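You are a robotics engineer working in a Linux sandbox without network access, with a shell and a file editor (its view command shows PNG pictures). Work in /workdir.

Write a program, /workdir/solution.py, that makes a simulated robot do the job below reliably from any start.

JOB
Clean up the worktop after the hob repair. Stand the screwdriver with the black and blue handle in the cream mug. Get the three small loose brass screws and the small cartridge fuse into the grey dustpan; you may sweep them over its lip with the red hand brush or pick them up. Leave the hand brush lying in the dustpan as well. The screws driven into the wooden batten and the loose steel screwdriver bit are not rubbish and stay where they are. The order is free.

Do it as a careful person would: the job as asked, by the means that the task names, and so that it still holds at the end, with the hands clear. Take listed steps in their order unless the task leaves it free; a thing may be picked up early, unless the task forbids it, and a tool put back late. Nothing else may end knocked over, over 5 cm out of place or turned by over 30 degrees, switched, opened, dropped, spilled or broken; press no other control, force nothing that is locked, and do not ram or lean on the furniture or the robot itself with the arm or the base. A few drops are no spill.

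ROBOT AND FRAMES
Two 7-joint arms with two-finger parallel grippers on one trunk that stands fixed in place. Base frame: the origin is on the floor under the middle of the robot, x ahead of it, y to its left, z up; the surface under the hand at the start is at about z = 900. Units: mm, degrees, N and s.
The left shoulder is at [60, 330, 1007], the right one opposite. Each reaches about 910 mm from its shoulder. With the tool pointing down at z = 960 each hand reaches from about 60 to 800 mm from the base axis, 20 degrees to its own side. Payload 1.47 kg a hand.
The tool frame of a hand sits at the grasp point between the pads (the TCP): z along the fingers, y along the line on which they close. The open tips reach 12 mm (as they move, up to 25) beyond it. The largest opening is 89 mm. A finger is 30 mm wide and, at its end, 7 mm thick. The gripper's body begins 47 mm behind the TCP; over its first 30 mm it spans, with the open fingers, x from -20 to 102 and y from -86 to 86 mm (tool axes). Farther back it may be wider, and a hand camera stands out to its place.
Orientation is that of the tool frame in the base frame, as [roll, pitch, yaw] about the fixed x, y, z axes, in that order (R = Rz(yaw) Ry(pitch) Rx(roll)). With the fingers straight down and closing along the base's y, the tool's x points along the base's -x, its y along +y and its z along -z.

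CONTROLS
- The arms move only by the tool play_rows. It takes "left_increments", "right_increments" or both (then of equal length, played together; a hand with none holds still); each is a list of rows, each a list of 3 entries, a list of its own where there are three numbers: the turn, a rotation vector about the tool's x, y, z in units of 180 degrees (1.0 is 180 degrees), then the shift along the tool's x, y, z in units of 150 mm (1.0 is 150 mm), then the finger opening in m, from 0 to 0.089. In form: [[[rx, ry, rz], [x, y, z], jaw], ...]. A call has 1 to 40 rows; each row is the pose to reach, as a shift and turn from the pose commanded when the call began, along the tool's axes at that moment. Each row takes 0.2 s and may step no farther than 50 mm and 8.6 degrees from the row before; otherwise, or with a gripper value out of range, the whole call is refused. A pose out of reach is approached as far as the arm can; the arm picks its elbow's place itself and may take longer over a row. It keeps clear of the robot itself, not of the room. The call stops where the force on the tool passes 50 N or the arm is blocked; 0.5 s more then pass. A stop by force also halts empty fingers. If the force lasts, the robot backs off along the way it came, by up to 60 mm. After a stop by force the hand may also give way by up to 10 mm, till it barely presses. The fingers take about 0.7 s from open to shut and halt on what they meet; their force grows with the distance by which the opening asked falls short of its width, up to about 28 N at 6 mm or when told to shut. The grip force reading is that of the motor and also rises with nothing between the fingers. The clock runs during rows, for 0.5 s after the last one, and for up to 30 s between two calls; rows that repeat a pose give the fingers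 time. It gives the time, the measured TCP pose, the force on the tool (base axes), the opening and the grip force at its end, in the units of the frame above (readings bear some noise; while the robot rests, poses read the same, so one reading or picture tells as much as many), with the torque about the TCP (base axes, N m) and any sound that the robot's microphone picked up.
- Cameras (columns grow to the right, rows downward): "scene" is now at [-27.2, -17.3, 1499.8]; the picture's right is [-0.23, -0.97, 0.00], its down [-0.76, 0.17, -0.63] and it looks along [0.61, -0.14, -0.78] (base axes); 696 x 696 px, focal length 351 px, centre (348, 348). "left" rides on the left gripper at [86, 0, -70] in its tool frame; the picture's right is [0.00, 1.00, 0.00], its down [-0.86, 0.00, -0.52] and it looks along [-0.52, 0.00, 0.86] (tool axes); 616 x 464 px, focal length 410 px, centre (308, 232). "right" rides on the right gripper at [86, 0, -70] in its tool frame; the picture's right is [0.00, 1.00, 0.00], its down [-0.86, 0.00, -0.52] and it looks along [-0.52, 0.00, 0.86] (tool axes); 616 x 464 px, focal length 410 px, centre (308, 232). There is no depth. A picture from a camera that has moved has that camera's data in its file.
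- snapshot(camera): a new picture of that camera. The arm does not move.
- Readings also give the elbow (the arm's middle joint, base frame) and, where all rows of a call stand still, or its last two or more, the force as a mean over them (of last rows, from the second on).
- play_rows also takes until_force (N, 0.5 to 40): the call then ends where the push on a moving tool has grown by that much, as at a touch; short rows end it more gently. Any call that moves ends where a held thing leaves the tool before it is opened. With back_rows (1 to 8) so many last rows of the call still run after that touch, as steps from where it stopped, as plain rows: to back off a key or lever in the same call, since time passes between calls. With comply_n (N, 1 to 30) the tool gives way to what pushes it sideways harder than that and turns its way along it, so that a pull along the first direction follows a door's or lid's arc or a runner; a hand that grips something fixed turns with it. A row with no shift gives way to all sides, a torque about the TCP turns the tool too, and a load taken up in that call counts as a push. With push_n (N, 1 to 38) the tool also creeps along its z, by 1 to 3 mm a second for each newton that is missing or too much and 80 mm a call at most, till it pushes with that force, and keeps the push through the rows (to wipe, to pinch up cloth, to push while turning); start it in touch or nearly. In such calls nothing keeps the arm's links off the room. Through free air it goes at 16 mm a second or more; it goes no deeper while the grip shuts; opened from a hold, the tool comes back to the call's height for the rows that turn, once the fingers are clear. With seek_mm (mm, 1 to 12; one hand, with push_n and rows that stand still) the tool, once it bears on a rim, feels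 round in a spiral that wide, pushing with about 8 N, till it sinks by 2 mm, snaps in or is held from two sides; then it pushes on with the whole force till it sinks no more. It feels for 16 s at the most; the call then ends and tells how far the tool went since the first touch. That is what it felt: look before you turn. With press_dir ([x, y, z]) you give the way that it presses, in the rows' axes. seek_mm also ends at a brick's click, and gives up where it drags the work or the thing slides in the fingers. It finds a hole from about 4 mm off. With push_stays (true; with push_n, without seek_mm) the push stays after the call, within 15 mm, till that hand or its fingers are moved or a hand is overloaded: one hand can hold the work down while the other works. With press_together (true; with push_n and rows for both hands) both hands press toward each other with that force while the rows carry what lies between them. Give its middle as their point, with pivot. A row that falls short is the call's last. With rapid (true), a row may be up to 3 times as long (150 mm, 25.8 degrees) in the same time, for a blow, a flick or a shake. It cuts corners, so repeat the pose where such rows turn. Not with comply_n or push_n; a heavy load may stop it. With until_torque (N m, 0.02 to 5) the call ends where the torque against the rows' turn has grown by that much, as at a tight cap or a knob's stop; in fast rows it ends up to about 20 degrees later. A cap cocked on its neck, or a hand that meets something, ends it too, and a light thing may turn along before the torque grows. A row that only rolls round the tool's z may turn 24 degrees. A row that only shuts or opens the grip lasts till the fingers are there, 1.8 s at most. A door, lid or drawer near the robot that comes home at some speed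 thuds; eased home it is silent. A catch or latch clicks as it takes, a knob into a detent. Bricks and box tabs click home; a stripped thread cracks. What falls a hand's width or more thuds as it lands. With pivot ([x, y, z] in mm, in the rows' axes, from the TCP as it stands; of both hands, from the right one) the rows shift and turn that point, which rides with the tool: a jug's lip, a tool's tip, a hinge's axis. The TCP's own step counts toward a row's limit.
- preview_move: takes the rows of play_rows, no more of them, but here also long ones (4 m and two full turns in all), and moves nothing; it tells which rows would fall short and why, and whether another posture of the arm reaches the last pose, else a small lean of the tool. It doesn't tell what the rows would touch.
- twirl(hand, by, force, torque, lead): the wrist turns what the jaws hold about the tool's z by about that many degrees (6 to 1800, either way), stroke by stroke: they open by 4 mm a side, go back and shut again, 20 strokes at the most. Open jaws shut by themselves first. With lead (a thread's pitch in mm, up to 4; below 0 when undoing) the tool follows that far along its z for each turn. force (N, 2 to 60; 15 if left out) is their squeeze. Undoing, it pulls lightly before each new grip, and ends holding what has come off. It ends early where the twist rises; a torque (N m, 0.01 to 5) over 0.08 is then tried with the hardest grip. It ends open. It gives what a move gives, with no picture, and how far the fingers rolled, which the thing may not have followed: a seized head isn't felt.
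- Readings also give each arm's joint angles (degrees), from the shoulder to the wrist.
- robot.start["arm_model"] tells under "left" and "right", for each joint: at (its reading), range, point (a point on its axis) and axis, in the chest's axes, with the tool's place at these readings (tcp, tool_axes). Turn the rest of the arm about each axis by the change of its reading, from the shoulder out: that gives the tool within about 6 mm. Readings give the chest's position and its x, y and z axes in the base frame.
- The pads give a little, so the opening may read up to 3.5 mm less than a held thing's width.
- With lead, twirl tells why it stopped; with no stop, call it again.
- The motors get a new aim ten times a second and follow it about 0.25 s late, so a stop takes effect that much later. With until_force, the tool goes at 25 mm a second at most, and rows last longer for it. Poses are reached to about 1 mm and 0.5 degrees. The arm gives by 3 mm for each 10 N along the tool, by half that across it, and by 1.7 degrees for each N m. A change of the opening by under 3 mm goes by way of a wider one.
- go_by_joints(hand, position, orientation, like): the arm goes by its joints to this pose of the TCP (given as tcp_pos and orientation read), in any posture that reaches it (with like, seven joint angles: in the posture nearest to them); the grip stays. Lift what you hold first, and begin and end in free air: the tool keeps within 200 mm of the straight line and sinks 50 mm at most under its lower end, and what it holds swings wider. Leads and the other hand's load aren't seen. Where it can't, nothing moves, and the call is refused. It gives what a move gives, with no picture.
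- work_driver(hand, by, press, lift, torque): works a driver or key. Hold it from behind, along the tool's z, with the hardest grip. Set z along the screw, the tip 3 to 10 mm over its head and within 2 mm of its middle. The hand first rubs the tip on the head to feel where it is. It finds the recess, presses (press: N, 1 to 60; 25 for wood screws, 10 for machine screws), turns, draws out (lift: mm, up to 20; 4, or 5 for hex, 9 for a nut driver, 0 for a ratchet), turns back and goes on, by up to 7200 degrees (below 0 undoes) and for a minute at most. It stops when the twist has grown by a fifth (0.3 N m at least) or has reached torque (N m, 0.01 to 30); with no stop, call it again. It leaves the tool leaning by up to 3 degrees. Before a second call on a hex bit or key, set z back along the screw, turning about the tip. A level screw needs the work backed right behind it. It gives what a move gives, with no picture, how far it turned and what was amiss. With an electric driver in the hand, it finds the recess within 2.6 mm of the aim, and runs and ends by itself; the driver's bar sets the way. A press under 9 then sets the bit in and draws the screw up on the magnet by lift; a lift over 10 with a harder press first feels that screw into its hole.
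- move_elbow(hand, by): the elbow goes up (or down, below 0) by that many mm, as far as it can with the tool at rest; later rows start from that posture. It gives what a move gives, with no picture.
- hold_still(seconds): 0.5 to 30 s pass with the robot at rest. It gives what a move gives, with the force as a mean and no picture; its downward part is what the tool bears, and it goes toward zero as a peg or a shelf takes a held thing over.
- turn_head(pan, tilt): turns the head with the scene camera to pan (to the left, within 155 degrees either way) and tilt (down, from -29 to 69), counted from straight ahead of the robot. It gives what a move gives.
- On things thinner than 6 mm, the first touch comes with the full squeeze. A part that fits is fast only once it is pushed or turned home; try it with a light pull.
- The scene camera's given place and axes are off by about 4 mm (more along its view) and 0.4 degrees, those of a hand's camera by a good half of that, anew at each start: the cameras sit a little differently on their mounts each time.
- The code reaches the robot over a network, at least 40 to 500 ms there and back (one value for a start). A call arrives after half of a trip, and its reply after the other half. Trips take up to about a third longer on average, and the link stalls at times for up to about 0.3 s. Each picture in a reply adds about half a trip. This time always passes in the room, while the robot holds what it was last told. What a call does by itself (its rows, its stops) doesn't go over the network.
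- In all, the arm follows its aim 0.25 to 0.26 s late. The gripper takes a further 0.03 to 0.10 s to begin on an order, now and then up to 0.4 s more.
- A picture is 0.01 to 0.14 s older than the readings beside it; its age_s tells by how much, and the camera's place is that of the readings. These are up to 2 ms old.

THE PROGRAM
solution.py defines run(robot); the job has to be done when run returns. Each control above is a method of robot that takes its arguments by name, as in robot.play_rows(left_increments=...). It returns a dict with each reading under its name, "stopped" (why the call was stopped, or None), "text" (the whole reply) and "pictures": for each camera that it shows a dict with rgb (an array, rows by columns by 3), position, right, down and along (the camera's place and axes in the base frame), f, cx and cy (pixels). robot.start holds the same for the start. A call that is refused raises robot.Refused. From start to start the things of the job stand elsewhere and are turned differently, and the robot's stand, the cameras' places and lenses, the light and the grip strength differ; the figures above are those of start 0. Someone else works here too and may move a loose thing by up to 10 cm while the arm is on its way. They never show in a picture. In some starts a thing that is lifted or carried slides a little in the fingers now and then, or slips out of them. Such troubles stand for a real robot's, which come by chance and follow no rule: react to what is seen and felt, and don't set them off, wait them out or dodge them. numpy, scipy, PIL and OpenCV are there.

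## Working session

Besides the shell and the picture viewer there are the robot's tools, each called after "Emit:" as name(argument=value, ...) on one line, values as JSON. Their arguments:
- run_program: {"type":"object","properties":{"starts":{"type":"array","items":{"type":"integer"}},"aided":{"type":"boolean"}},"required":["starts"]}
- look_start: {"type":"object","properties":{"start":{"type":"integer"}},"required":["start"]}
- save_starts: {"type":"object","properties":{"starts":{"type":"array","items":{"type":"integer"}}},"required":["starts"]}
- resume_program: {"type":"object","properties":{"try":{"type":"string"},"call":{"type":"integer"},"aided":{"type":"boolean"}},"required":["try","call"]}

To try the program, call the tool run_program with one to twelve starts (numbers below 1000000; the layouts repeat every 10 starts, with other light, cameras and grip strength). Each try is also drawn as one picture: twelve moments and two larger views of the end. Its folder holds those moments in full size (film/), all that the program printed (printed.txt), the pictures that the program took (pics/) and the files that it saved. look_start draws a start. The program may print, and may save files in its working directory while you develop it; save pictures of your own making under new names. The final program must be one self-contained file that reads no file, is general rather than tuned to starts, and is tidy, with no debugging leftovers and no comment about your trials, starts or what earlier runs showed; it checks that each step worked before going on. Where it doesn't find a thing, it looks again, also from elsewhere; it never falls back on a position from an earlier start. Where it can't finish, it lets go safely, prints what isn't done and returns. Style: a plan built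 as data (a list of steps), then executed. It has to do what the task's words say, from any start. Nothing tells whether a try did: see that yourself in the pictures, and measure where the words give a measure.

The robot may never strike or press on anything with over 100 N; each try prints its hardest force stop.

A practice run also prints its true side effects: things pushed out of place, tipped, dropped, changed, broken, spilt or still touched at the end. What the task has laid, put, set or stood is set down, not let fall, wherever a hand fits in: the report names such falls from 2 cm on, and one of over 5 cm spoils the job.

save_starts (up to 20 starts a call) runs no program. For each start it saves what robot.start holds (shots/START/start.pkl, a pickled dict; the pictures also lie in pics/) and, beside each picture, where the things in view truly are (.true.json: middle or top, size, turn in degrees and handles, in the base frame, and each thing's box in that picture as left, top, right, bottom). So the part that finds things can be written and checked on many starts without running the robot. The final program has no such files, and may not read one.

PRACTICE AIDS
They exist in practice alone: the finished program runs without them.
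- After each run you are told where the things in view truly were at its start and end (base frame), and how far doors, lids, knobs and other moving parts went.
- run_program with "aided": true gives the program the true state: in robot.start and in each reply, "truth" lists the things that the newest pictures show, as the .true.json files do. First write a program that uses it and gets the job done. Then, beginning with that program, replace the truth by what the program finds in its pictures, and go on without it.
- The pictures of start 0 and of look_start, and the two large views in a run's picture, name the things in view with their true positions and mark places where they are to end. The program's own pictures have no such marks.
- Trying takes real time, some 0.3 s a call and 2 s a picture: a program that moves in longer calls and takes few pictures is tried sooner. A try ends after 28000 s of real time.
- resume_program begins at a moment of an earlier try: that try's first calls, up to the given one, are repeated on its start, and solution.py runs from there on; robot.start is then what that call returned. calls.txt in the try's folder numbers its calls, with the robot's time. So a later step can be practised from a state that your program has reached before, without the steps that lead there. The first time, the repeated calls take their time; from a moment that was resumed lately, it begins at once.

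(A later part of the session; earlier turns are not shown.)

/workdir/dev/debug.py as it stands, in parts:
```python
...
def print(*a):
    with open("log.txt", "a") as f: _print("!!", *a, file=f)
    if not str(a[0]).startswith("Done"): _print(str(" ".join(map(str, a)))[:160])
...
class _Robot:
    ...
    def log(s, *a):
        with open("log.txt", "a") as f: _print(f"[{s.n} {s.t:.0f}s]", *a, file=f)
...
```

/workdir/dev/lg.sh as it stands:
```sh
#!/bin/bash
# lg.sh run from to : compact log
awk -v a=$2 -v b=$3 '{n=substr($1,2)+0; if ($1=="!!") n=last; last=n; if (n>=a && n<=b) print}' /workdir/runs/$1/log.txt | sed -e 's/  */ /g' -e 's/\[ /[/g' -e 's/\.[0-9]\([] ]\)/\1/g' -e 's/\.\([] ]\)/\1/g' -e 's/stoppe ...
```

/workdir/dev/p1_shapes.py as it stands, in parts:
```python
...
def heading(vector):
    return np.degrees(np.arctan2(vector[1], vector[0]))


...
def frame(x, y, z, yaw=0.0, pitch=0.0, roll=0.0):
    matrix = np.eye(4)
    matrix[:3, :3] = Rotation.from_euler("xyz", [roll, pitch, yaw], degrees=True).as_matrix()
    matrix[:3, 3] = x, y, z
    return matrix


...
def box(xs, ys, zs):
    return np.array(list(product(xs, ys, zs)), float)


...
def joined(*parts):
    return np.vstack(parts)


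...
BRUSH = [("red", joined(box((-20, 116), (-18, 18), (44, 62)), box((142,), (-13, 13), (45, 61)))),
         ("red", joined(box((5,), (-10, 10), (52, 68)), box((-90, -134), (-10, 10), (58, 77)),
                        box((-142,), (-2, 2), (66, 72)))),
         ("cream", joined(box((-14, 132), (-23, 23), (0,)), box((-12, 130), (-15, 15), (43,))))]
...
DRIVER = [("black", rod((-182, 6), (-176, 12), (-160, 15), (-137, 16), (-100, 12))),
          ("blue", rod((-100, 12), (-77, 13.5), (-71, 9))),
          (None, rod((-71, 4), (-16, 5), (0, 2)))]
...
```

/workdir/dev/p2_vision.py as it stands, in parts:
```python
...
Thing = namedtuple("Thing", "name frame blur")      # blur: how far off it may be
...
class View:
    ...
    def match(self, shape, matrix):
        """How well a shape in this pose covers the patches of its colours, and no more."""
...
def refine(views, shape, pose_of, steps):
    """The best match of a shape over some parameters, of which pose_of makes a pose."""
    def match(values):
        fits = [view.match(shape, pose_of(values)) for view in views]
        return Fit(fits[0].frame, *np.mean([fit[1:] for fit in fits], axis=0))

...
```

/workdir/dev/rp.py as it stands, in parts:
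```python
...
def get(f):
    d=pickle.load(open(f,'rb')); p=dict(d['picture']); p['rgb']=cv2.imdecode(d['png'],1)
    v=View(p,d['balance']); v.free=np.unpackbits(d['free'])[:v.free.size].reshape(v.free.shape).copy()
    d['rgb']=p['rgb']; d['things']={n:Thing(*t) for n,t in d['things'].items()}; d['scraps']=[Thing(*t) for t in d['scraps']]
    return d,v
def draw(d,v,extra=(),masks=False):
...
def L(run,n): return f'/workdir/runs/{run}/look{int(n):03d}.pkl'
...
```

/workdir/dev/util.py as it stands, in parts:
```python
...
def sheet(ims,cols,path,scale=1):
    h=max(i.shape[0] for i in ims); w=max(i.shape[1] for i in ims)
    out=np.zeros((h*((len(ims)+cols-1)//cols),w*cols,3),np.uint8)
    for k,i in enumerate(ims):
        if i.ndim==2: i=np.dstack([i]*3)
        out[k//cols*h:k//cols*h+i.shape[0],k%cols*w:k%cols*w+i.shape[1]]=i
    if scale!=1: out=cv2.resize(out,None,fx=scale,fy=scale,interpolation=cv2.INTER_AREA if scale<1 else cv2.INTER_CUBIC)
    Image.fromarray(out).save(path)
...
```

```bash
cd /workdir/dev && cat p4_job.py
```

```text
# ---------------------------------------------------------------- ways to grip and to put down

Way = namedtuple("Way", "cost pose jaw thing")      # thing: its frame when the hand is at pose


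def scrap_grips(scrap):
    """Across the scrap if possible, else along it; the fingers end on the ground."""
    (x, y, _), axis = scrap.frame[:3, 3], heading(scrap.frame[:, 0])
    length = np.ptp(SOLIDS[scrap.name][0][1][:, 0])
    holds = [(abs(skew) / 2, skew, jaw) for skew in (0, 15, -15, 28, -28) for jaw in (30, 24)]
    for (cost, skew, jaw), turn, off in product(holds + [(25, 90, round(length) + 12)], (0, 180), (0, 4, -4, 8, -8)):
        pose = pose_with((off, 0, tip_reach(jaw)), np.array([x, y, TOP]), axis + turn + skew)
        yield Way(cost + 0.45 * off ** 2 + 6 * (jaw == 24), pose, jaw,
                  frame(x, y, TOP, axis + skew * (skew < 90)))


def scrap_spots(arm, pan):
    """Deep in the dustpan, where the brush can still be laid in front of them."""
    for depth, across, turn in product((170, 145, 120, 80), (68, 23, -23, -68, 45, 0, -45), range(0, 360, 45)):
        yaw = heading(pan[:, 0]) + turn
        pose = pose_with(arm.load.in_hand[:3, 3], apply(pan, (depth, across, PAN_FLOOR)), yaw)
        yield Way(2.5 * (170 - depth) + 30 * (across % 45 == 0) + abs(wrap(yaw - arm.pose[3])) / 20,
                  pose, arm.width + 12, None)


def brush_grips(brush):
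    """On the head when it rests on its bristles; by the neck when it lies on its side."""
    upright = brush.frame[2, 2] > 0.7
    for (shift, turn), jaw in product(product((0, 12, -12, 28, -28), (0, 180)), (62, 50)):
        point = BRUSH_GRIP + (shift, 0, 0) if upright else (shift / 4 - 38, 0, 61)
        place = raised(np.append(apply(brush.frame, point), (0, 0)), TOP + (44 if upright else 4))[:3]
        yield Way(abs(shift) / 2 + 8 * (jaw == 50),
                  pose_with((0, 0, tip_reach(36 if upright else 20)), place, heading(brush.frame[:, 0]) + turn),
                  jaw if upright else jaw - 20, brush.frame)


def brush_spots(arm, pan):
    """Across the dustpan with the head on its floor; the handle reaches over a side wall."""
    in_hand = arm.load.in_hand
    corners = apply(in_hand, joined(*(corners for _, corners in BRUSH)))
    along = np.sign(in_hand[0, 0])
    for side, depth, shift, tilt in product((1, -1), (110, 100, 90, 120), (50, 40, 60), (0, 8, 14, 20)):
        place = apply(pan, (depth, -side * shift, 0))
        yaw = heading(pan[:, 0]) + 90 * side * along
        pose = pose_with(apply(in_hand, (0, 0, 38)), place, yaw, -along * tilt)
        pose[2] += TOP + PAN_FLOOR - apply(tool_frame(pose), corners)[:, 2].min()
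        yield Way(abs(depth - 110) / 2 + abs(shift - 50) / 3 + 3 * tilt + abs(wrap(yaw - arm.pose[3])) / 10,
                  pose, arm.width + 16, None)


def screwdriver_grips(screwdriver):
    """On the thick of the handle, with the camera toward the tip."""
    axis = heading(screwdriver.frame[:, 0])
    for lean, shift, skew, jaw in product((20, 10, 0), (0, 12, -12), (0, 14, -14), (54, 44)):
        place = apply(screwdriver.frame, DRIVER_GRIP + (shift, 0, 0))
        pose = pose_with((0, 0, 12), place, axis + skew, lean)
        pose[2] += TOP + 2 - apply(tool_frame(pose), hand_points(32))[:, 2].min()
        yield Way(20 - lean + abs(shift) + 2 * abs(skew) + 8 * (jaw == 44), pose, jaw,
                  slide(screwdriver.frame, (0, 0, skew), DRIVER_GRIP + (shift, 0, 0)))


def upended(arm, tip, yaw, tilt):
    """The pose that holds the screwdriver's tip at a place, its handle up and tilted away
    from the hand."""
    in_hand = arm.load.in_hand
    return pose_with(in_hand[:3, 3], tip, yaw, heading(in_hand[[0, 2], 0]) - 90 + tilt)


def screwdriver_spots(arm, mug):
    """In the mug, with the hand coming from its own side."""
    for turn, tilt in product((0, 15, -15, 30), (14, 18)):
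        yaw = arm.sign * (90 + turn)
        tip = mug[:3, 3] + MUG_FLOOR * UP + (tilt + 2) * toward(yaw)
        yield Way(abs(turn) / 2 + tilt, upended(arm, tip, yaw, tilt), 54, None)


# ---------------------------------------------------------------- the job

LOOK_HEIGHT = 400.0
POSTS = [np.array([x, y, TOP]) for x in (470.0, 640.0) for y in (-30.0, -330.0, 270.0, -630.0, 570.0)]
GOOD = {"mug": 0.8, "brush": 0.72, "screwdriver": 0.62, "dustpan": 0.72}    # scores of a sure match
HIDDEN_BY = {"mug": ("screwdriver", "brush"), "dustpan": ("brush", "screwdriver"),
             "brush": ("mug",), "screwdriver": ()}
SURE, ROUGH, LOST = 9.0, 30.0, 200.0    # blurs: fit to act on, fit to steer by, no longer seen there


class Job:
    """What is known of the worktop, and the skills that tidy it."""

    def __init__(self, robot):
        self.robot = robot
        readings = dict(robot.start)
        self.arms = [Arm(robot, side, readings) for side in ("left", "right")]
        self.balances = {}
        self.things = {}    # the big things by name
        self.scraps = []
        self.missed = []    # grips that have failed
        self.changes = 0    # counts the times that a big thing was not where it had been

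    # ---- seeing

    def picture(self, camera):
        """A new view, with the robot left out of it."""
        picture = self.robot.snapshot(camera=camera)["pictures"][camera]
        if camera not in self.balances:
            self.balances[camera] = balance_of(picture["rgb"])
        view = View(picture, self.balances[camera])
        for arm in self.arms:
            view.cover(view.free, hand_shape(arm.width), arm.frame, 8 if arm.side == camera else 3)
            if arm.side != camera:
                view.cover(view.free, arm.links(), np.eye(4), 3)
        return view

    def look(self, camera):
        """Bring what is known up to date with a new picture."""
        view, hidden = self.picture(camera), []
        for arm in self.arms:
            if arm.load and arm.load.name in SHAPES:
                views = [view, self.picture(arm.side)]
                arm.load = arm.load._replace(in_hand=refit_held(views, arm.load.name, arm.frame, arm.load.in_hand))
                hidden.append(Thing(arm.load.name, arm.frame @ arm.load.in_hand, 0))
        view = view.without(hidden)
        for name in SHAPES:
            if all(name != load.name for load in hidden):
                self.track(view, name)
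        if camera != "scene":
            self.track_scraps(view.without(self.known("mug", "brush", "screwdriver")))

    def known(self, *names):
        return [self.things[name] for name in names if name in self.things and self.things[name].blur < ROUGH]

    def frame_of(self, name):
        return next((thing.frame for thing in self.known(name)), None)

    def track(self, whole, name):
        """Follow a thing near its known place; search the whole view if it is not there."""
        view = whole.without(self.known(*HIDDEN_BY[name]))

        def rated(fit):
            unseen = max(0.9 - whole.match(SHAPES[name], fit.frame).seen, 0)
            blur = view.blur_at(middle_of(name, fit.frame)) + 30 * unseen
            return Thing(name, fit.frame, blur + (fit.score < GOOD[name]) * (ROUGH + 100 * (1 - worth(fit))))

        old = self.things.get(name)
        if old and old.blur < ROUGH:
            there = view.match(SHAPES[name], old.frame)
            if there.seen < 0.4:
                return
            fit = refit(view, name, old.frame)
            new = rated(fit)
            ends = SHAPES[name][0][1] * (name != "mug")
            shift = np.linalg.norm(apply(new.frame, ends) - apply(old.frame, ends), axis=1).max()
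            moved = shift > old.blur + new.blur and fit.score > there.score + 0.12
            if new.blur < ROUGH and (moved or new.blur < old.blur + 1):
                self.things[name] = new
                self.changes += moved
            if fit.score > GOOD[name] - 0.2 and (new.blur < ROUGH or there.score > GOOD[name] - 0.3):
                return
            self.things[name] = old = old._replace(blur=LOST)
            self.changes += 1
        fit = search(view, name, self.frame_of("mug"))
        if fit.score > 0.45 and fit.seen > 0.3 and (old is None or rated(fit).blur < old.blur):
            self.things[name] = rated(fit)

    def track_scraps(self, view):
        found = list(find_scraps(view, self.frame_of("dustpan")))
        kept = [old for old in self.scraps if not view.shows(old.frame[:3, 3], 26)
                and all(gap(old.frame[:, 3], new.frame[:, 3]) > 16 for new in found)]
        self.scraps = found + kept

    def look_down(self, place, height=LOOK_HEIGHT):
        arm = self.arm_for(place)
        eye = np.array([np.clip(place[0] - 30, 300, 660), np.clip(place[1], -700, 700), TOP + height])
        self.travel(arm, pose_with(CAMERA, eye, 0.0, CAMERA_LEAN), 88)
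        self.look(arm.side)

    def inspect(self, name):
        """Look straight down on a thing, and from other places until it is found."""
        visited = []
        if name in self.things:
            self.things[name] = self.things[name]._replace(blur=max(self.things[name].blur, SURE + 1))
        while True:
            hint = [middle_of(name, self.things[name].frame)] if name in self.things else []
            posts = sorted(POSTS, key=lambda post: post[0] + gap(post, (hint or POSTS)[0]))
            place = next((place for place in hint + posts if all(gap(place, old) > 35 for old in visited)), None)
            if place is None or len(visited) > len(POSTS):
                raise Setback(f"the {name} was not found")
            visited.append(place)
            self.look_down(place)
            thing = self.things.get(name)
            if thing and thing.blur < SURE:
                return thing
            if thing and gap(middle_of(name, thing.frame), place) < 35 and thing.blur > ROUGH:
                self.things[name] = thing._replace(blur=LOST)

    def assure(self, *names):
        """Inspect those of these things whose place is not known well."""
        for name in names:
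            if name not in self.things or self.things[name].blur > SURE:
                self.inspect(name)

    def loose_scraps(self):
        pan = self.frame_of("dustpan")
        return [scrap for scrap in self.scraps if pan is None or not lies_in(pan, scrap.frame[:3, 3], PAN_LIP + 14)]

    def find_loose_scrap(self):
        """The loose scrap nearest to the dustpan; if none is known, look around for one."""
        pan = self.things["dustpan"].frame
        around = [apply(pan, (-160, 0, 0)), apply(pan, (90, 0, 0))]
        around += [apply(pan, (-170, 0, 0)) + 130 * toward(angle) for angle in (45, 135, 225, 315)]
        for place in around + POSTS:
            if self.loose_scraps() or len(self.scraps) >= SCRAPS:
                break
            self.look_down(place)
        return min(self.loose_scraps(), key=lambda scrap: gap(scrap.frame[:, 3], pan[:, 3]), default=None)

    # ---- moving

    def arm_for(self, *places):
        """The arm that reaches these places best; the other one is sent to its rest."""
        arm, other = sorted(self.arms, key=lambda arm: max(gap(arm.shoulder, place) for place in places)
                            + 120 * close_to(arm.pose, arm.rest, 30))
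        self.park(other)
        return arm

    def obstacles(self, *but):
        things = [*self.things.values(), *self.scraps]
        return Obstacles((thing.name, thing.frame) for thing in things
                         if all(thing is not other for other in but) and (thing.blur < ROUGH or thing.blur == LOST))

    def travel(self, arm, pose, jaw):
        if not close_to(arm.pose, pose, 5) or arm.jaw != jaw:
            path = arm.route(pose, self.obstacles(), max(jaw, arm.width))
            arm.jaw = jaw
            arm.move(*path)

    def park(self, arm):
        if not close_to(arm.pose, arm.rest, 30):
            arm.move(raised(arm.pose, max(arm.pose[2], FLIGHT)), arm.rest)

    def choose(self, arm, ways, obstacles, above):
        """The cheapest way, counting tight room and a strained wrist, that the arm can reach."""
        rated = []
        for way in sorted(ways, key=lambda way: way.cost):
            if len(rated) > 5 and way.cost > sorted(cost for cost, _ in rated)[2]:
                break
            twist = abs(arm.twist(way.pose))
            room = obstacles.clearance(apply(tool_frame(way.pose), arm.points(way.jaw)))
            if twist < 168 and room > 0:
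                tried = sum(close_to(way.pose, pose, 10) for pose in self.missed)
                rated.append((way.cost + 0.3 * (ROOMY - room) ** 2 + twist / 30 + max(twist - 125, 0) / 2 + 12 * tried, way))
        for _, way in sorted(rated, key=lambda pair: pair[0])[:12]:
            if arm.can_reach(above(way.pose), way.pose):
                return way
        raise Setback("there is no room for the hand")

    def approach(self, arm, target, grips, hover):
        """Hover over a thing until a last look finds it under the fingers."""
        for looks in range(5):
            thing = target()
            way = self.choose(arm, grips(thing), self.obstacles(thing), hover)
            arrived = looks and close_to(arm.pose, hover(way.pose), 25)
            self.travel(arm, hover(way.pose), way.jaw)
            if arrived:
                self.missed.append(way.pose)
                return thing, way
            self.look(arm.side)
        raise Setback("the thing to grip does not keep still")

    def take(self, arm, thing, way, widths, lift):
        """Shut the fingers on a thing and lift it a little."""
        arm.grip(0)
        if not widths[0] < arm.width < widths[1]:
            arm.grip(way.jaw)
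            raise Setback(f"the fingers missed the {thing.name}")
        self.missed.pop()
        self.things.pop(thing.name, None)
        self.scraps = [scrap for scrap in self.scraps if scrap is not thing]
        in_hand = np.linalg.solve(tool_frame(raised(way.pose, arm.pose[2] if thing.name not in SHAPES else way.pose[2])), way.thing)
        arm.load = Load(thing.name, in_hand, [arm.pose])
        arm.move(raised(arm.pose, arm.pose[2] + lift))

    def carry(self, arm, vessel, spots, above):
        """Bring the load to just above a spot in a vessel, watching whether that stays put."""
        for _ in range(4):
            self.look("scene")
            if self.frame_of(vessel) is None:
                break
            changes = self.changes
            obstacles = self.obstacles()
            others = self.obstacles(self.things["mug"]) if vessel == "mug" else obstacles
            way = self.choose(arm, spots(arm, self.frame_of(vessel)), others, above)
            poses = spread([arm.pose, *arm.route(above(way.pose), obstacles)], 20)
            for leg in np.array_split(poses, min(2, len(poses))):
                arm.move(*leg)
                self.look("scene")
                if self.changes != changes:
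                    break
            else:
                return way
        raise Setback(f"the {vessel} is not where it was")

    def put_down(self, arm, by):
        """Open the fingers and note where the load is left."""
        left = Thing(arm.load.name, arm.frame @ arm.load.in_hand, SURE + 1)
        arm.release(by)
        if left.name in SHAPES:
            self.things[left.name] = left
        else:
            self.scraps.append(left)

    def recover(self, arm):
        """After a setback: take back what is still held, and lift the hand clear."""
        try:
            if arm.load and arm.width > 2:
                first, *trail = arm.load.trail
                arm.move(*trail[::-1], raised(first, first[2] + 12))
                arm.feel(raised(first, first[2] - 10))
                self.put_down(arm, 14)
        except (Setback, self.robot.Refused):
            pass
        if arm.load:
            name, matrix = arm.load.name, arm.frame @ arm.load.in_hand
            if name in SHAPES:
                self.things[name] = Thing(name, matrix, LOST - 1)
            arm.release(14)
        arm.move(drawn_back(arm.pose, 60 if arm.pose[2] < FLIGHT else 0))
        arm.move(raised(arm.pose, max(arm.pose[2], FLIGHT)))

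    # ---- the steps

    def take_stock(self):
        """Find everything afresh."""
        for arm in self.arms:
            self.park(arm)
        self.look("scene")
        for name in ("screwdriver", "mug", "brush", "dustpan"):
            self.attempt(partial(Job.inspect, name=name))

    def scraps_stowed(self, count):
        return len(self.scraps) - len(self.loose_scraps()) >= count

    def stow_scrap(self):
        self.assure("dustpan")
        scrap = self.find_loose_scrap()
        if scrap is None:
            raise Setback("no loose screw or fuse was found")
        place = scrap.frame[:3, 3]

        def target():
            near = [other for other in self.scraps if gap(other.frame[:, 3], place) < 25]
            if not near:
                raise Setback(f"the {scrap.name} is not where it was")
            return min(near, key=lambda other: gap(other.frame[:, 3], place))

        arm = self.arm_for(self.things["dustpan"].frame[:3, 3])
        scrap, way = self.approach(arm, target, scrap_grips, lambda pose: raised(pose, TOP + 135))
        arm.settle(way.pose, 8)
        self.take(arm, scrap, way, (3, 28), 16)
        way = self.carry(arm, "dustpan", scrap_spots, lambda pose: raised(pose, pose[2] + 14))
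        arm.settle(way.pose, 6)
        arm.move(raised(arm.pose, arm.pose[2] + 2))
        self.put_down(arm, 12)
        arm.move(raised(arm.pose, TOP + 150))
        self.look(arm.side)

    def brush_stowed(self):
        pan, brush = self.frame_of("dustpan"), self.frame_of("brush")
        return pan is not None and brush is not None and all(
            lies_in(pan, apply(brush, (x, 0, 30)), PAN_LIP + 14) for x in (0, 130))

    def stow_brush(self):
        self.assure("dustpan", "mug")
        self.inspect("brush")
        arm = self.arm_for(self.things["dustpan"].frame[:3, 3])
        brush, way = self.approach(arm, partial(self.needed, "brush"), brush_grips,
                                   lambda pose: raised(pose, TOP + 175))
        if arm.feel(way.pose, 5.0):
            raise Setback("the fingers met something on their way to the brush")
        self.take(arm, brush, way, (12, 44), 20)
        way = self.carry(arm, "dustpan", brush_spots, lambda pose: raised(pose, pose[2] + 18))
        arm.settle(way.pose, 10, 2.0)
        self.put_down(arm, 16)
        arm.move(raised(arm.pose, TOP + 150))
        self.inspect("brush")

    def screwdriver_stands(self):
        mug, screwdriver = self.frame_of("mug"), self.frame_of("screwdriver")
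        return mug is not None and screwdriver is not None and stands_in(mug, screwdriver)

    def stand_screwdriver(self):
        self.inspect("mug")
        screwdriver = self.inspect("screwdriver")
        if self.screwdriver_stands():
            return
        arm = self.arm_for(screwdriver.frame[:3, 3], self.things["mug"].frame[:3, 3])
        screwdriver, way = self.approach(arm, partial(self.needed, "screwdriver"), screwdriver_grips,
                                         lambda pose: drawn_back(pose, 110))
        if arm.feel(way.pose, 5.0) and arm.pose[2] > way.pose[2] + 5:
            raise Setback("the fingers met something on their way to the screwdriver")
        self.take(arm, screwdriver, way, (22, 38), 45)

        def above(pose):
            return np.array([*(pose[:3] - 115 * (tool_frame(pose) @ arm.load.in_hand)[:3, 0]), *pose[3:]])

        way = self.carry(arm, "mug", screwdriver_spots, above)
        if arm.feel(above(way.pose) + 0.88 * (way.pose - above(way.pose)), 5.0, 2.0):
            raise Setback("the screwdriver did not go into the mug")
        if not arm.feel(raised(way.pose, way.pose[2] - 15), 1.5, 2.0):
            raise Setback("the screwdriver did not meet the mug's floor")
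        held = Thing("screwdriver", arm.frame @ arm.load.in_hand, 0)
        MUGSCORE(self.picture(arm.side).without([held]).match(MUG, self.things["mug"].frame))
        self.put_down(arm, 24)
        arm.move(drawn_back(arm.pose, 70))
        arm.move(raised(arm.pose, FLIGHT))
        self.inspect("screwdriver")

    def needed(self, name):
        if not self.known(name):
            raise Setback(f"the {name} is not where it was")
        return self.things[name]

    def attempt(self, action):
        """Do something; after a setback, say so and bring the hands to safety."""
        try:
            action(self)
        except (Setback, self.robot.Refused) as setback:
            print(f"Setback: {setback}")
            for arm in self.arms:
                try:
                    self.recover(arm)
                except (Setback, self.robot.Refused) as trouble:
                    print(f"Setback: {trouble}")


# ---------------------------------------------------------------- the plan

Step = namedtuple("Step", "aim holds action")
PLAN = [Step(f"{count} of the {SCRAPS} scraps (three screws, one fuse) in the dustpan",
             partial(Job.scraps_stowed, count=count), Job.stow_scrap) for count in range(1, SCRAPS + 1)]
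PLAN += [Step("the brush lying in the dustpan", Job.brush_stowed, Job.stow_brush),
         Step("the screwdriver standing in the mug", Job.screwdriver_stands, Job.stand_screwdriver)]
ROUNDS, TRIES = 3, 4


def run(robot):
    job = Job(robot)
    job.attempt(Job.take_stock)
    for _ in range(ROUNDS):
        for step in PLAN:
            for _ in range(TRIES):
                if not step.holds(job):
                    job.attempt(step.action)
        job.attempt(Job.take_stock)
        if all(step.holds(job) for step in PLAN):
            break
    for arm in job.arms:
        job.attempt(partial(Job.park, arm=arm))
    for step in PLAN:
        print(f"{'Done' if step.holds(job) else 'NOT done'}: {step.aim}")
```

View /workdir/start0/pics/000_scene.png

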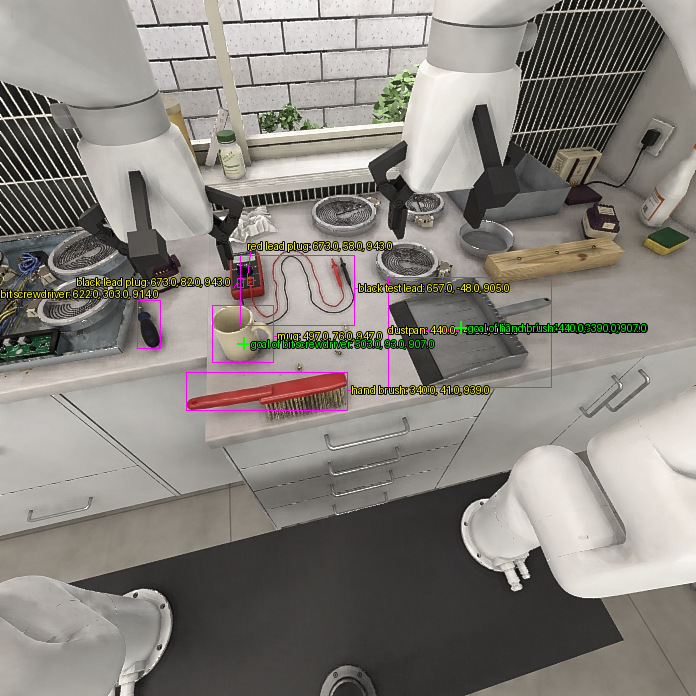

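```bash
cd /workdir/dev && ls ../runs | tail -30 && ./lg.sh 010_start888 95 150 190 && python3 rp.py 010_start888:105,109,112,132,136,139
```

```text
005_start11
005_start13
005_start2
005_start3
005_start4
005_start5
005_start6
005_start7
005_start8
005_start9
007_start0
008_start0
009_start1
009_start10
009_start2
009_start3
009_start4
009_start5
009_start6
009_start7
009_start8
009_start9
010_start1011
010_start2022
010_start30033
010_start4044
010_start505055
010_start6066
010_start77777
010_start888
[95 156s] rows right 12 [306 -2 1195] [179 -31 0 ] w 88 q [26 -28 30 110 -12 76 57] 
[96 156s] look right mug[483 84]112b3 brush[372 -1]-93b3 drv[630 301]19b4 pan[439 -351]-90b4 f[369 -423] s[414 -422] s[467 -423] s[511 -425] f[467 605]
[97 156s] choose [371 -43 968 87 0 ] jaw 62 cost 0.0
[98 162s] rows right 12 [369 -41 1073] [179 -0 87] w 62 q [44 -11 -1 111 0 80 -44] 
[99 162s] look right mug[483 84]112b3 brush[372 -1]-93b3 drv[630 301]19b4 pan[439 -351]-90b4 f[369 -423] s[414 -422] s[467 -423] s[511 -425] f[467 605]
[100 162s] choose [371 -43 968 87 0 ] jaw 62 cost 0.0
[101 168s] rows right 22 [371 -44 969 ] [180 -0 87] w 62 q [43 -9 -1 126 0 62 -45] 
[102 170s] rows right 1 [371 -44 969] [180 -0 87] w 36 q [43 -9 -1 126 0 63 -45] 
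[103 170s] rows right 1 [371 -44 989 ] [-179 0 87] w 36 q [43 -10 0 124 0 66 -45] 
[103 170s] TRUTH hand brush [373 -3 959] -92 0
[105 170s] held brush 0.38 -> 0.39 seen 0.37 shift [-4 0 0] pitch -0.3
[105 170s] look scene mug[483 84]112b3 drv[630 301]19b4 pan[439 -351]-90b4 f[369 -423] s[414 -422] s[467 -423] s[511 -425] f[467 605]
[106 170s] choose [447 -366 971 -0 0 ] jaw 52 cost 8.8
[107 176s] rows right 16 [421 -256 989] [-179 -0 59] w 36 q [29 -21 -16 133 -6 67 -43] 
[107 176s] TRUTH hand brush [443 -220 959] -120 0
[109 176s] held brush 0.39 -> 0.84 seen 0.63 shift [5 0 -3] pitch 5.7
[109 176s] look scene mug[483 84]112b3 drv[630 301]19b4 pan[439 -351]-90b4 f[369 -423] s[414 -422] s[467 -423] s[511 -425] f[467 605]
[110 181s] rows right 15 [447 -366 989] [179 -0 -0] w 36 q [14 -17 -17 130 -6 66 0] 
[110 181s] TRUTH hand brush [490 -366 959] 180 0
[112 181s] held brush 0.79 -> 0.80 seen 0.49 shift [-0 0 -0] pitch 0.4
[112 181s] look scene mug[483 84]112b3 drv[630 301]19b4 pan[439 -351]-90b4 f[369 -423] s[414 -422] s[467 -423] s[511 -425] f[467 605]
[113 183s] rows right 2 [448 -365 980] [179 0 -0] w 36 q [14 -16 -17 131 -5 65 0] 
[113 183s] TRUTH hand brush [490 -365 950] -180 0
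[114 186s] rows right 12 [447 -366 973] [179 0 -0] w 36 q [14 -16 -17 132 -5 64 -1]  TOUCH 
[114 186s] TRUTH hand brush [490 -366 943] -180 0
[115 187s] rows right 1 [448 -366 973] [-179 0 -0] w 52 q [14 -16 -18 132 -5 64 -1] 
[116 188s] rows right 2 [447 -365 1049] [179 0 -0] w 52 q [13 -18 -16 121 -5 77 0] 
[116 188s] == inspect brush
[117 190s] rows right 4 [419 -365 1194] [179 -30 0] w 87 q [11 -44 -11 127 -9 66 2] 
[118 190s] look right mug[483 84]112b3 drv[630 301]19b4 pan[440 -350]-90b4 brush[492 -365]180b3 f[370 -425] s[414 -423] s[465 -425 ] s[509 -427] f[467 605]
[118 190s] == inspect mug
[119 194s] rows right 12 [419 85 1199] [-179 -31 -0] w 87 q [14 3 48 85 -30 78 64] 
[120 194s] look right mug[483 87]113b3 drv[630 301]19b4 pan[440 -350]-90b4 brush[492 -365]180b3 f[370 -425] s[414 -423] s[465 -425 ] s[509 -427] f[467 605]
[120 194s] == inspect drv
[121 199s] rows right 16 [326 -490 1251] [-179 0 -20 ] w 87 q [-1 -22 -19 89 -8 112 -2] 
[122 202s] rows left 8 [563 300 1195] [179 -30 0] w 89 q [13 -17 -8 108 -6 58 8] 
[123 202s] look left mug[483 87]113b3 drv[628 301 ]18b4 pan[440 -350]-90b4 brush[492 -365]180b3 s[803 559] f[370 -425] s[414 -423] s[465 -425 ] s[509 -427] f[467 605]
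[124 202s] choose [583 285 930 18 20 ] jaw 54 cost 0
[125 205s] rows left 6 [546 274 1033] [-179 -20 18 ] w 53 q [10 -11 0 124 -13 50 35] 
[126 205s] look left mug[483 87]113b3 drv[630 301]18b2 pan[440 -350]-90b4 brush[492 -365]180b3 s[803 559] f[370 -425] s[414 -423] s[465 -425 ] s[509 -427] f[467 605]
[127 205s] choose [584 286 930 18 20 ] jaw 54 cost 0
[128 212s] rows left 23 [584 289 930 ] [180 -20 18] w 53 q [8 2 -2 127 -15 33 36] 
[129 213s] rows left 1 [584 289 930] [180 -20 18] w 31 q [8 2 -2 127 -15 33 36] 
[130 214s] rows left 3 [584 288 976] [180 -20 18] w 31 q [8 -1 -1 123 -13 41 34] 
[130 214s] TRUTH bit drv [623 302 961] 109 92
[132 214s] held drv 0.44 -> 0.46 seen 0.50 shift [-2 -0 -8] pitch 3.5
[132 214s] look scene mug[483 87]113b3 pan[440 -350]-90b4 brush[492 -365]180b3 s[803 559] f[370 -425] s[414 -423] s[465 -425 ] s[509 -427] f[467 605]
[133 214s] choose [490 68 1045 90 -56 ] jaw 54 cost 14.0
[134 219s] rows left 14 [538 163 1066 ] [-179 18 54] w 31 q [10 11 2 87 16 89 65] 
[134 219s] TRUTH bit drv [550 183 1029] 136 130
[136 219s] held drv 0.41 -> 0.44 seen 0.52 shift [-3 0 -10] pitch 4.4
[136 219s] look scene mug[483 87]113b3 pan[440 -350]-90b4 brush[492 -365]180b3 s[803 559] f[370 -425] s[414 -423] s[465 -425 ] s[509 -427] f[467 605]
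[137 224s] rows left 14 [489 41 1156] [179 56 89] w 31 q [10 -8 4 111 59 72 86] 
[137 224s] TRUTH bit drv [489 36 1114] 165 168
[139 224s] held drv 0.53 -> 0.56 seen 0.93 shift [-1 -0 2] pitch -1.0
[139 224s] look scene mug[483 87]113b3 pan[440 -350]-90b4 brush[492 -365]180b3 s[803 559] f[370 -425] s[414 -423] s[465 -425 ] s[509 -427] f[467 605]
[140 230s] rows left 21 [492 65 1060 ] [-179 56 90] w 31 q [9 -5 2 122 63 66 72] 
[140 230s] TRUTH bit drv [491 60 1017] 166 168
[141 233s] rows left 20 [491 67 1047] [-179 56 90] w 31 q [9 -5 2 123 63 66 71]  TOUCH 
[141 233s] TRUTH bit drv [490 62 1004] 166 168
[142 233s] mugscore 0.88 0.25
[143 235s] rows left 1 [492 67 1047] [-179 56 90] w 55 q [9 -4 2 123 63 66 71] 
[143 235s] TRUTH bit drv [490 52 992] 174 149
[144 236s] rows left 2 [490 125 1086] [180 56 90] w 55 q [5 -8 -3 120 58 75 72] 
[145 238s] rows left 4 [490 125 1208] [179 55 90] w 55 q [4 -9 -3 104 56 86 86] 
[145 238s] == inspect drv
[146 242s] rows left 16 [423 62 1197] [-180 -31 0] w 87 q [28 -22 15 110 -16 68 45] 
[147 242s] look left mug[482 83]113b3 pan[440 -350]-90b4 brush[492 -365]180b3 drv[489 47]88b3 s[803 559] f[370 -425] s[414 -423] s[465 -425 ] s[509 -427] f[467 605]
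[147 242s] == take_stock
[148 246s] rows left 12 [329 490 1250] [179 -0 20 ] w 87 q [18 -26 -30 89 -14 113 5] 
[149 246s] look scene mug[482 83]113b3 pan[440 -350]-90b4 brush[492 -365]180b3 drv[489 47]88b3 s[803 559] f[370 -425] s[414 -423] s[465 -425 ] s[509 -427] f[467 605]
[149 246s] == inspect drv
[150 251s] rows left 12 [421 48 1193] [179 -30 0] w 87 q [27 -20 16 109 -16 68 47] 
```

View /workdir/dev/v.png

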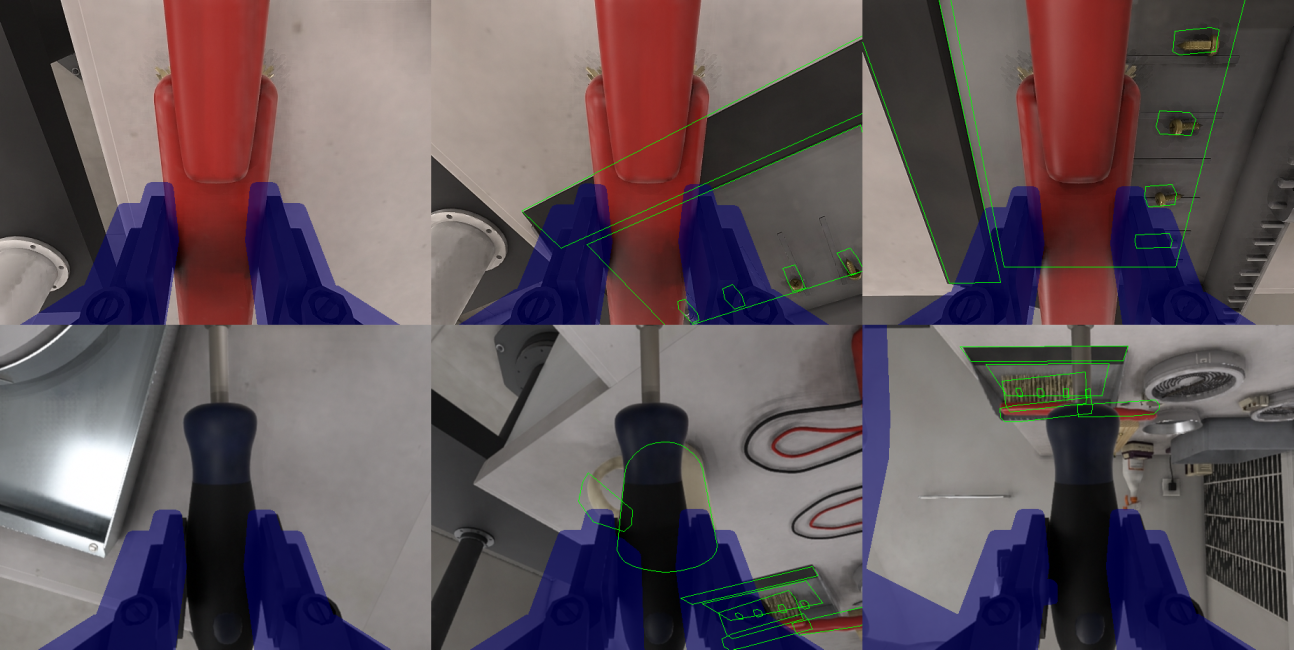

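```bash
cd /workdir/dev && cat util.py | head -60; ls ../runs/010_start888/*.pkl | xargs -n1 basename | tr '\n' ' '; grep -l "s\[80\|f\[46" ../runs/0{09,10}*/log.txt
```

```text
import pickle, numpy as np, cv2
from PIL import Image
def load(path):
    r=pickle.load(open(path,'rb'))
    return list(r['pictures'].values())[0]
def proj(p,P):
    d=np.asarray(P,float)-p['position']
    z=d@p['along']
    return np.stack([p['cx']+p['f']*(d@p['right'])/z,p['cy']+p['f']*(d@p['down'])/z],-1)
def rectify(p,origin,u,v,size,res):
    i,j=np.meshgrid(np.arange(size[0]),np.arange(size[1]))
    P=np.array(origin,float)+i[...,None]*res*np.array(u,float)+j[...,None]*res*np.array(v,float)
    q=proj(p,P).astype(np.float32)
    return cv2.remap(p['rgb'],q[...,0]-.5,q[...,1]-.5,cv2.INTER_CUBIC)
def grid(im,step,col=(0,255,255)):
    im=im.copy(); o=im.copy()
    o[::step]=col; o[:,::step]=col
    return cv2.addWeighted(im,.7,o,.3,0)
def sheet(ims,cols,path,scale=1):
    h=max(i.shape[0] for i in ims); w=max(i.shape[1] for i in ims)
    out=np.zeros((h*((len(ims)+cols-1)//cols),w*cols,3),np.uint8)
    for k,i in enumerate(ims):
        if i.ndim==2: i=np.dstack([i]*3)
        out[k//cols*h:k//cols*h+i.shape[0],k%cols*w:k%cols*w+i.shape[1]]=i
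    if scale!=1: out=cv2.resize(out,None,fx=scale,fy=scale,interpolation=cv2.INTER_AREA if scale<1 else cv2.INTER_CUBIC)
    Image.fromarray(out).save(path)
def truth_of(d):
    import glob
    T={}
    for f in glob.glob(d+'/*.pkl'):
        for t in pickle.load(open(f,'rb')).get('truth',[]):
            if 'centre' in t: T.setdefault(t['name'],{})[tuple(np.round(np.array(t['centre'])/8))]=t
    return {k:list(v.values()) for k,v in T.items()}
def uv(a): return np.array([np.cos(np.radians(a)),np.sin(np.radians(a)),0])
look003.pkl look005.pkl look007.pkl look009.pkl look012.pkl look015.pkl look022.pkl look025.pkl look027.pkl look033.pkl look036.pkl look043.pkl look046.pkl look048.pkl look054.pkl look057.pkl look063.pkl look066.pkl look068.pkl look074.pkl look077.pkl look083.pkl look086.pkl look088.pkl look094.pkl look096.pkl look099.pkl look104.pkl look105.pkl look108.pkl look109.pkl look111.pkl look112.pkl look118.pkl look120.pkl look123.pkl look126.pkl look131.pkl look132.pkl look135.pkl look136.pkl look138.pkl look139.pkl look142.pkl look147.pkl look149.pkl look151.pkl look153.pkl look156.pkl look158.pkl ../runs/009_start2/log.txt
../runs/009_start6/log.txt
../runs/010_start888/log.txt
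```

```bash
cd /workdir/dev && cat > t2.py <<'EOF'
from rp import *
import re,os
ims=[]
for run in ['010_start888','009_start2','010_start1011','009_start5','010_start6066','009_start7']:
    ns=[int(m) for m in re.findall(r'\[(\d+) \d+s\]\s+held screwdriver',open(f'/workdir/runs/{run}/log.txt').read())]
    d,v=get(L(run,ns[0])); a=[a for a in d['arms'] if a[3]][0]
    d['things']={}; d['scraps']=[]
    im=draw(d,v,[Thing('screwdriver',a[1]@a[3][1],0)],masks=True)
    ims.append(np.hstack([im[:330,200:420],im[:330,816:1036]]))
    print(run,a[3][1][:3,3],heading(a[3][1][[0,2],0]), v.rgb[180,308], v.rgb[280,308])
sheet(ims,3,'v.png')
EOF
python3 t2.py
```

```text
010_start888 [125.17  -0.    62.8 ] 19.999999999999993 [0.25 0.27 0.36] [0.11 0.12 0.12]Traceback (most recent call last):
  File "/workdir/dev/t2.py", line 6, in <module>
    d,v=get(L(run,ns[0])); a=[a for a in d['arms'] if a[3]][0]
                  ~~^^^
IndexError: list index out of range
```

View /workdir/dev/v.png

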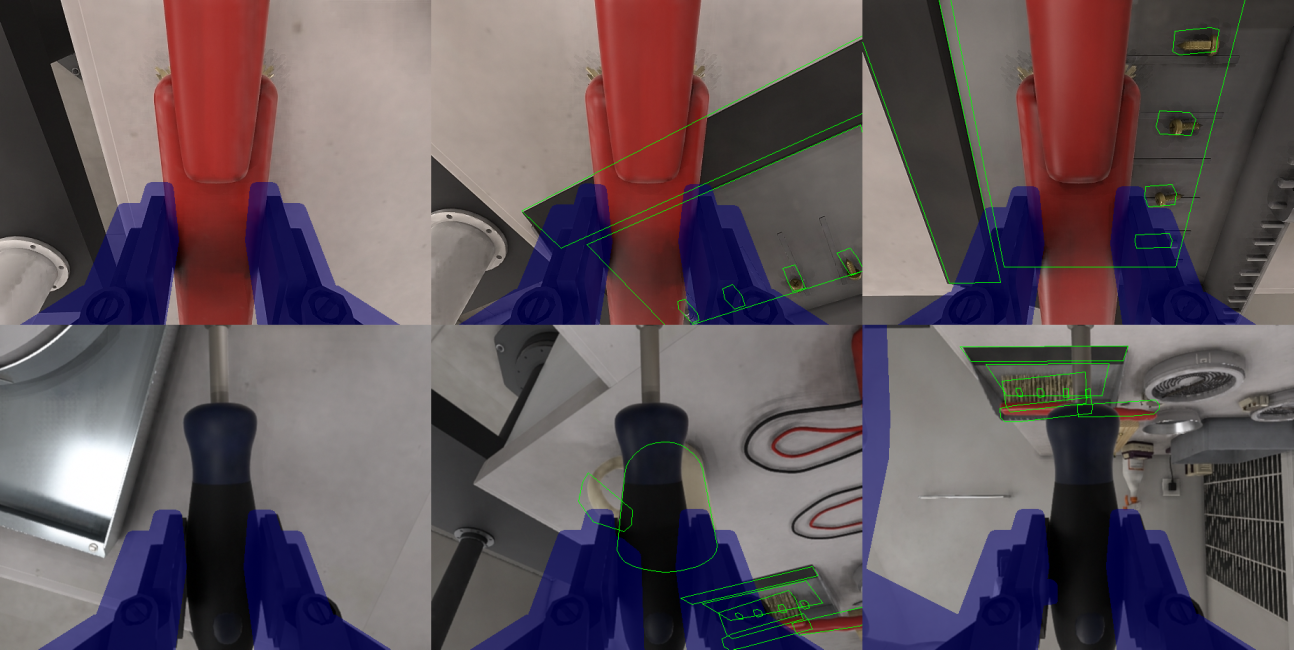

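```bash
cd /workdir/dev && sed -i "s/for run in .*/for run in ['010_start888','010_start2022','010_start1011','010_start4044','010_start6066','010_start77777']:/" t2.py && python3 t2.py
```

```text
010_start888 [125.17  -0.    62.8 ] 19.999999999999993 [0.25 0.27 0.36] [0.11 0.12 0.12]
010_start2022 [125.17   0.    62.8 ] 20.0 [0.23 0.25 0.35] [0.13 0.14 0.14]
010_start1011 [125.17   0.    62.8 ] 20.0 [0.26 0.29 0.4 ] [0.12 0.12 0.12]
010_start4044 [125.17  -0.    62.8 ] 19.999999999999996 [0.25 0.28 0.37] [0.11 0.12 0.12]
010_start6066 [125.17   0.    62.8 ] 20.000000000000007 [0.25 0.27 0.37] [0.13 0.13 0.14]
010_start77777 [125.17  -0.    62.8 ] 19.999999999999993 [0.19 0.21 0.31] [0.1  0.1  0.11]
```

View /workdir/dev/v.png

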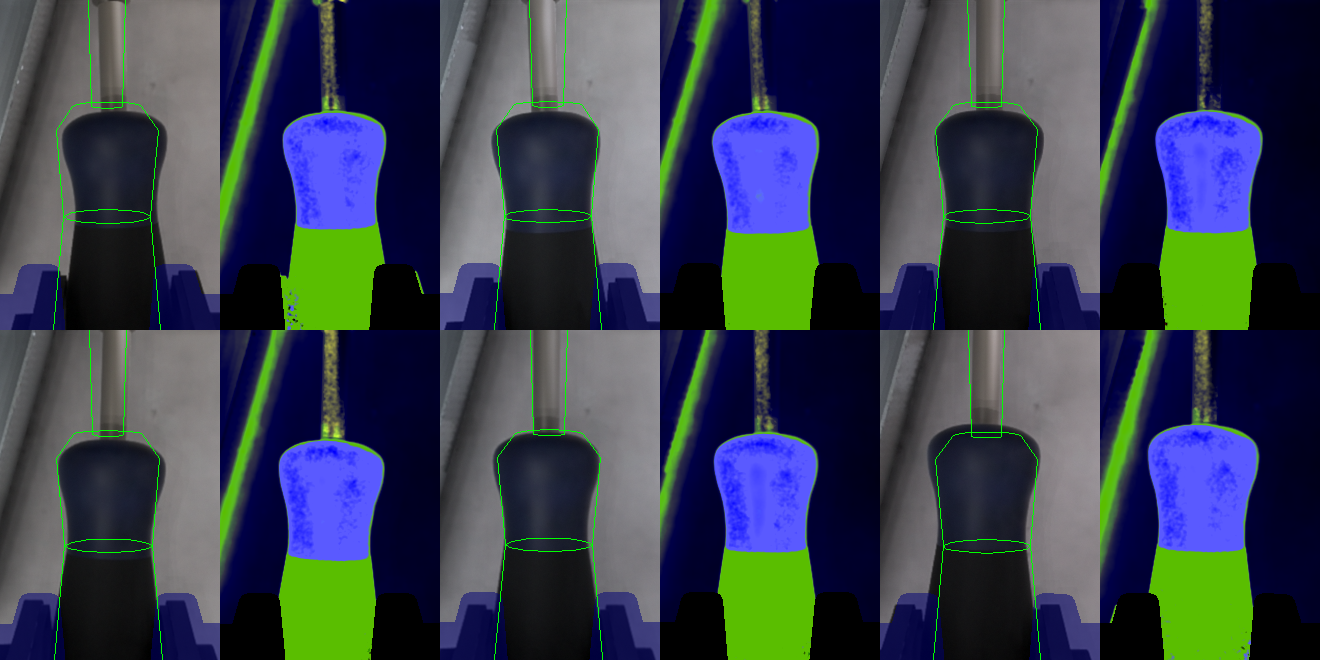

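```bash
cd /workdir/dev && cat > t3.py <<'EOF'
from rp import *
import re,os
runs=[os.path.basename(p) for p in sorted(glob.glob('/workdir/runs/010_*'))]
HELD_SHAPE={"screwdriver":[DRIVER[1],DRIVER[0]],"brush":[BRUSH[0],("red", joined(box((5,), (-10, 10), (52, 68)), box((-60,), (-10, 10), (56, 74))))]}
def fit_own(v,name,hand,in_hand):
    def slid(values): return frame(0,values[2],12,0,values[1])@frame(0,0,-12)@in_hand@frame(values[0],0,0)
    sh=HELD_SHAPE[name]
    f=refine([v],sh,lambda x:hand@slid(x),(10,8,2))
    return v.match(sh,hand@in_hand),f,np.linalg.solve(hand,f.frame)
for name in ('screwdriver',):
  for run in runs:
    ns=[int(m) for m in re.findall(r'\[(\d+) \d+s\]\s+held '+name,open(f'/workdir/runs/{run}/log.txt').read())]
    out=[]
    in0=None
    for n in ns:
        d,v=get(L(run,n)); a=[a for a in d['arms'] if a[3]]
        if not a: continue
        a=a[0]
        if in0 is None: in0=a[3][1]
        for pert in ((0,0),(10,0),(0,12),(-8,-10)):
            ih=frame(0,0,12,0,pert[1])@frame(0,0,-12)@in0@frame(pert[0],0,0)
            b,f,new=fit_own(v,name,a[1],ih)
            dd=np.linalg.solve(in0,new)
            out.append(f"{b.score:.2f}>{f.score:.2f} {dd[0,3]:.0f},{dd[2,3]:.0f}")
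    print(run[4:],' | '.join(out))
EOF
python3 t3.py
```

```text
start1011 0.86>0.94 -2,0 | 0.58>0.94 -3,-1 | 0.85>0.94 -3,-1 | 0.77>0.94 -2,-0 | 0.84>0.94 -4,-12 | 0.55>0.94 -4,-13 | 0.80>0.94 -4,-12 | 0.76>0.94 -4,-11 | 0.81>0.88 -4,-14 | 0.57>0.88 -4,-14 | 0.76>0.88 -4,-15 | 0.72>0.88 -5,-19
start2022 0.84>0.93 -3,-1 | 0.58>0.93 -3,-0 | 0.85>0.93 -3,-0 | 0.77>0.93 -3,-1 | 0.81>0.93 -4,-7 | 0.53>0.93 -4,-7 | 0.81>0.93 -4,-6 | 0.79>0.93 -4,-7 | 0.83>0.91 -4,-10 | 0.58>0.91 -4,-10 | 0.80>0.91 -4,-11 | 0.76>0.91 -4,-10
start30033 0.89>0.94 -2,-5 | 0.60>0.94 -2,-5 | 0.83>0.94 -2,-6 | 0.73>0.94 -2,-6 | 0.88>0.94 -2,-7 | 0.58>0.94 -2,-8 | 0.83>0.94 -2,-8 | 0.73>0.94 -2,-8 | 0.87>0.92 -3,-10 | 0.60>0.92 -3,-10 | 0.80>0.92 -3,-11 | 0.72>0.92 -3,-11
start4044 0.85>0.92 -3,-5 | 0.58>0.92 -3,-4 | 0.83>0.92 -3,-4 | 0.75>0.92 -3,-5 | 0.87>0.93 -3,-8 | 0.58>0.93 -3,-8 | 0.82>0.93 -3,-9 | 0.74>0.93 -3,-8 | 0.82>0.88 -3,-8 | 0.58>0.88 -3,-8 | 0.79>0.88 -3,-8 | 0.72>0.88 -3,-8
start505055 0.88>0.91 -2,-8 | 0.61>0.91 -2,-9 | 0.81>0.91 -2,-9 | 0.71>0.91 -2,-8 | 0.86>0.93 -4,-13 | 0.58>0.93 -4,-13 | 0.81>0.93 -4,-13 | 0.76>0.93 -4,-13 | 0.85>0.91 -3,-16 | 0.59>0.91 -4,-16 | 0.79>0.91 -3,-16 | 0.72>0.91 -4,-17
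start6066 0.90>0.93 -1,-8 | 0.61>0.93 -1,-8 | 0.83>0.93 -1,-7 | 0.71>0.93 -1,-8 | 0.88>0.93 -2,-10 | 0.58>0.93 -2,-9 | 0.81>0.93 -2,-10 | 0.72>0.93 -3,-11 | 0.88>0.91 -2,-11 | 0.61>0.91 -2,-11 | 0.79>0.91 -2,-11 | 0.69>0.91 -2,-13
start77777 0.88>0.92 1,8 | 0.65>0.92 1,9 | 0.85>0.92 1,8 | 0.68>0.93 1,8 | 0.76>0.91 -4,-11 | 0.52>0.91 -3,-9 | 0.76>0.91 -4,-11 | 0.69>0.91 -4,-11 | 0.70>0.89 -7,-18 | 0.48>0.89 -7,-17 | 0.73>0.89 -7,-18 | 0.76>0.89 -7,-17
start888 0.81>0.91 -3,-10 | 0.55>0.91 -3,-10 | 0.79>0.91 -3,-10 | 0.71>0.91 -3,-10 | 0.80>0.91 -4,-14 | 0.53>0.91 -3,-12 | 0.78>0.91 -4,-14 | 0.73>0.91 -4,-14 | 0.78>0.89 -4,-16 | 0.54>0.89 -4,-16 | 0.76>0.89 -5,-16 | 0.70>0.87 -5,-25
```

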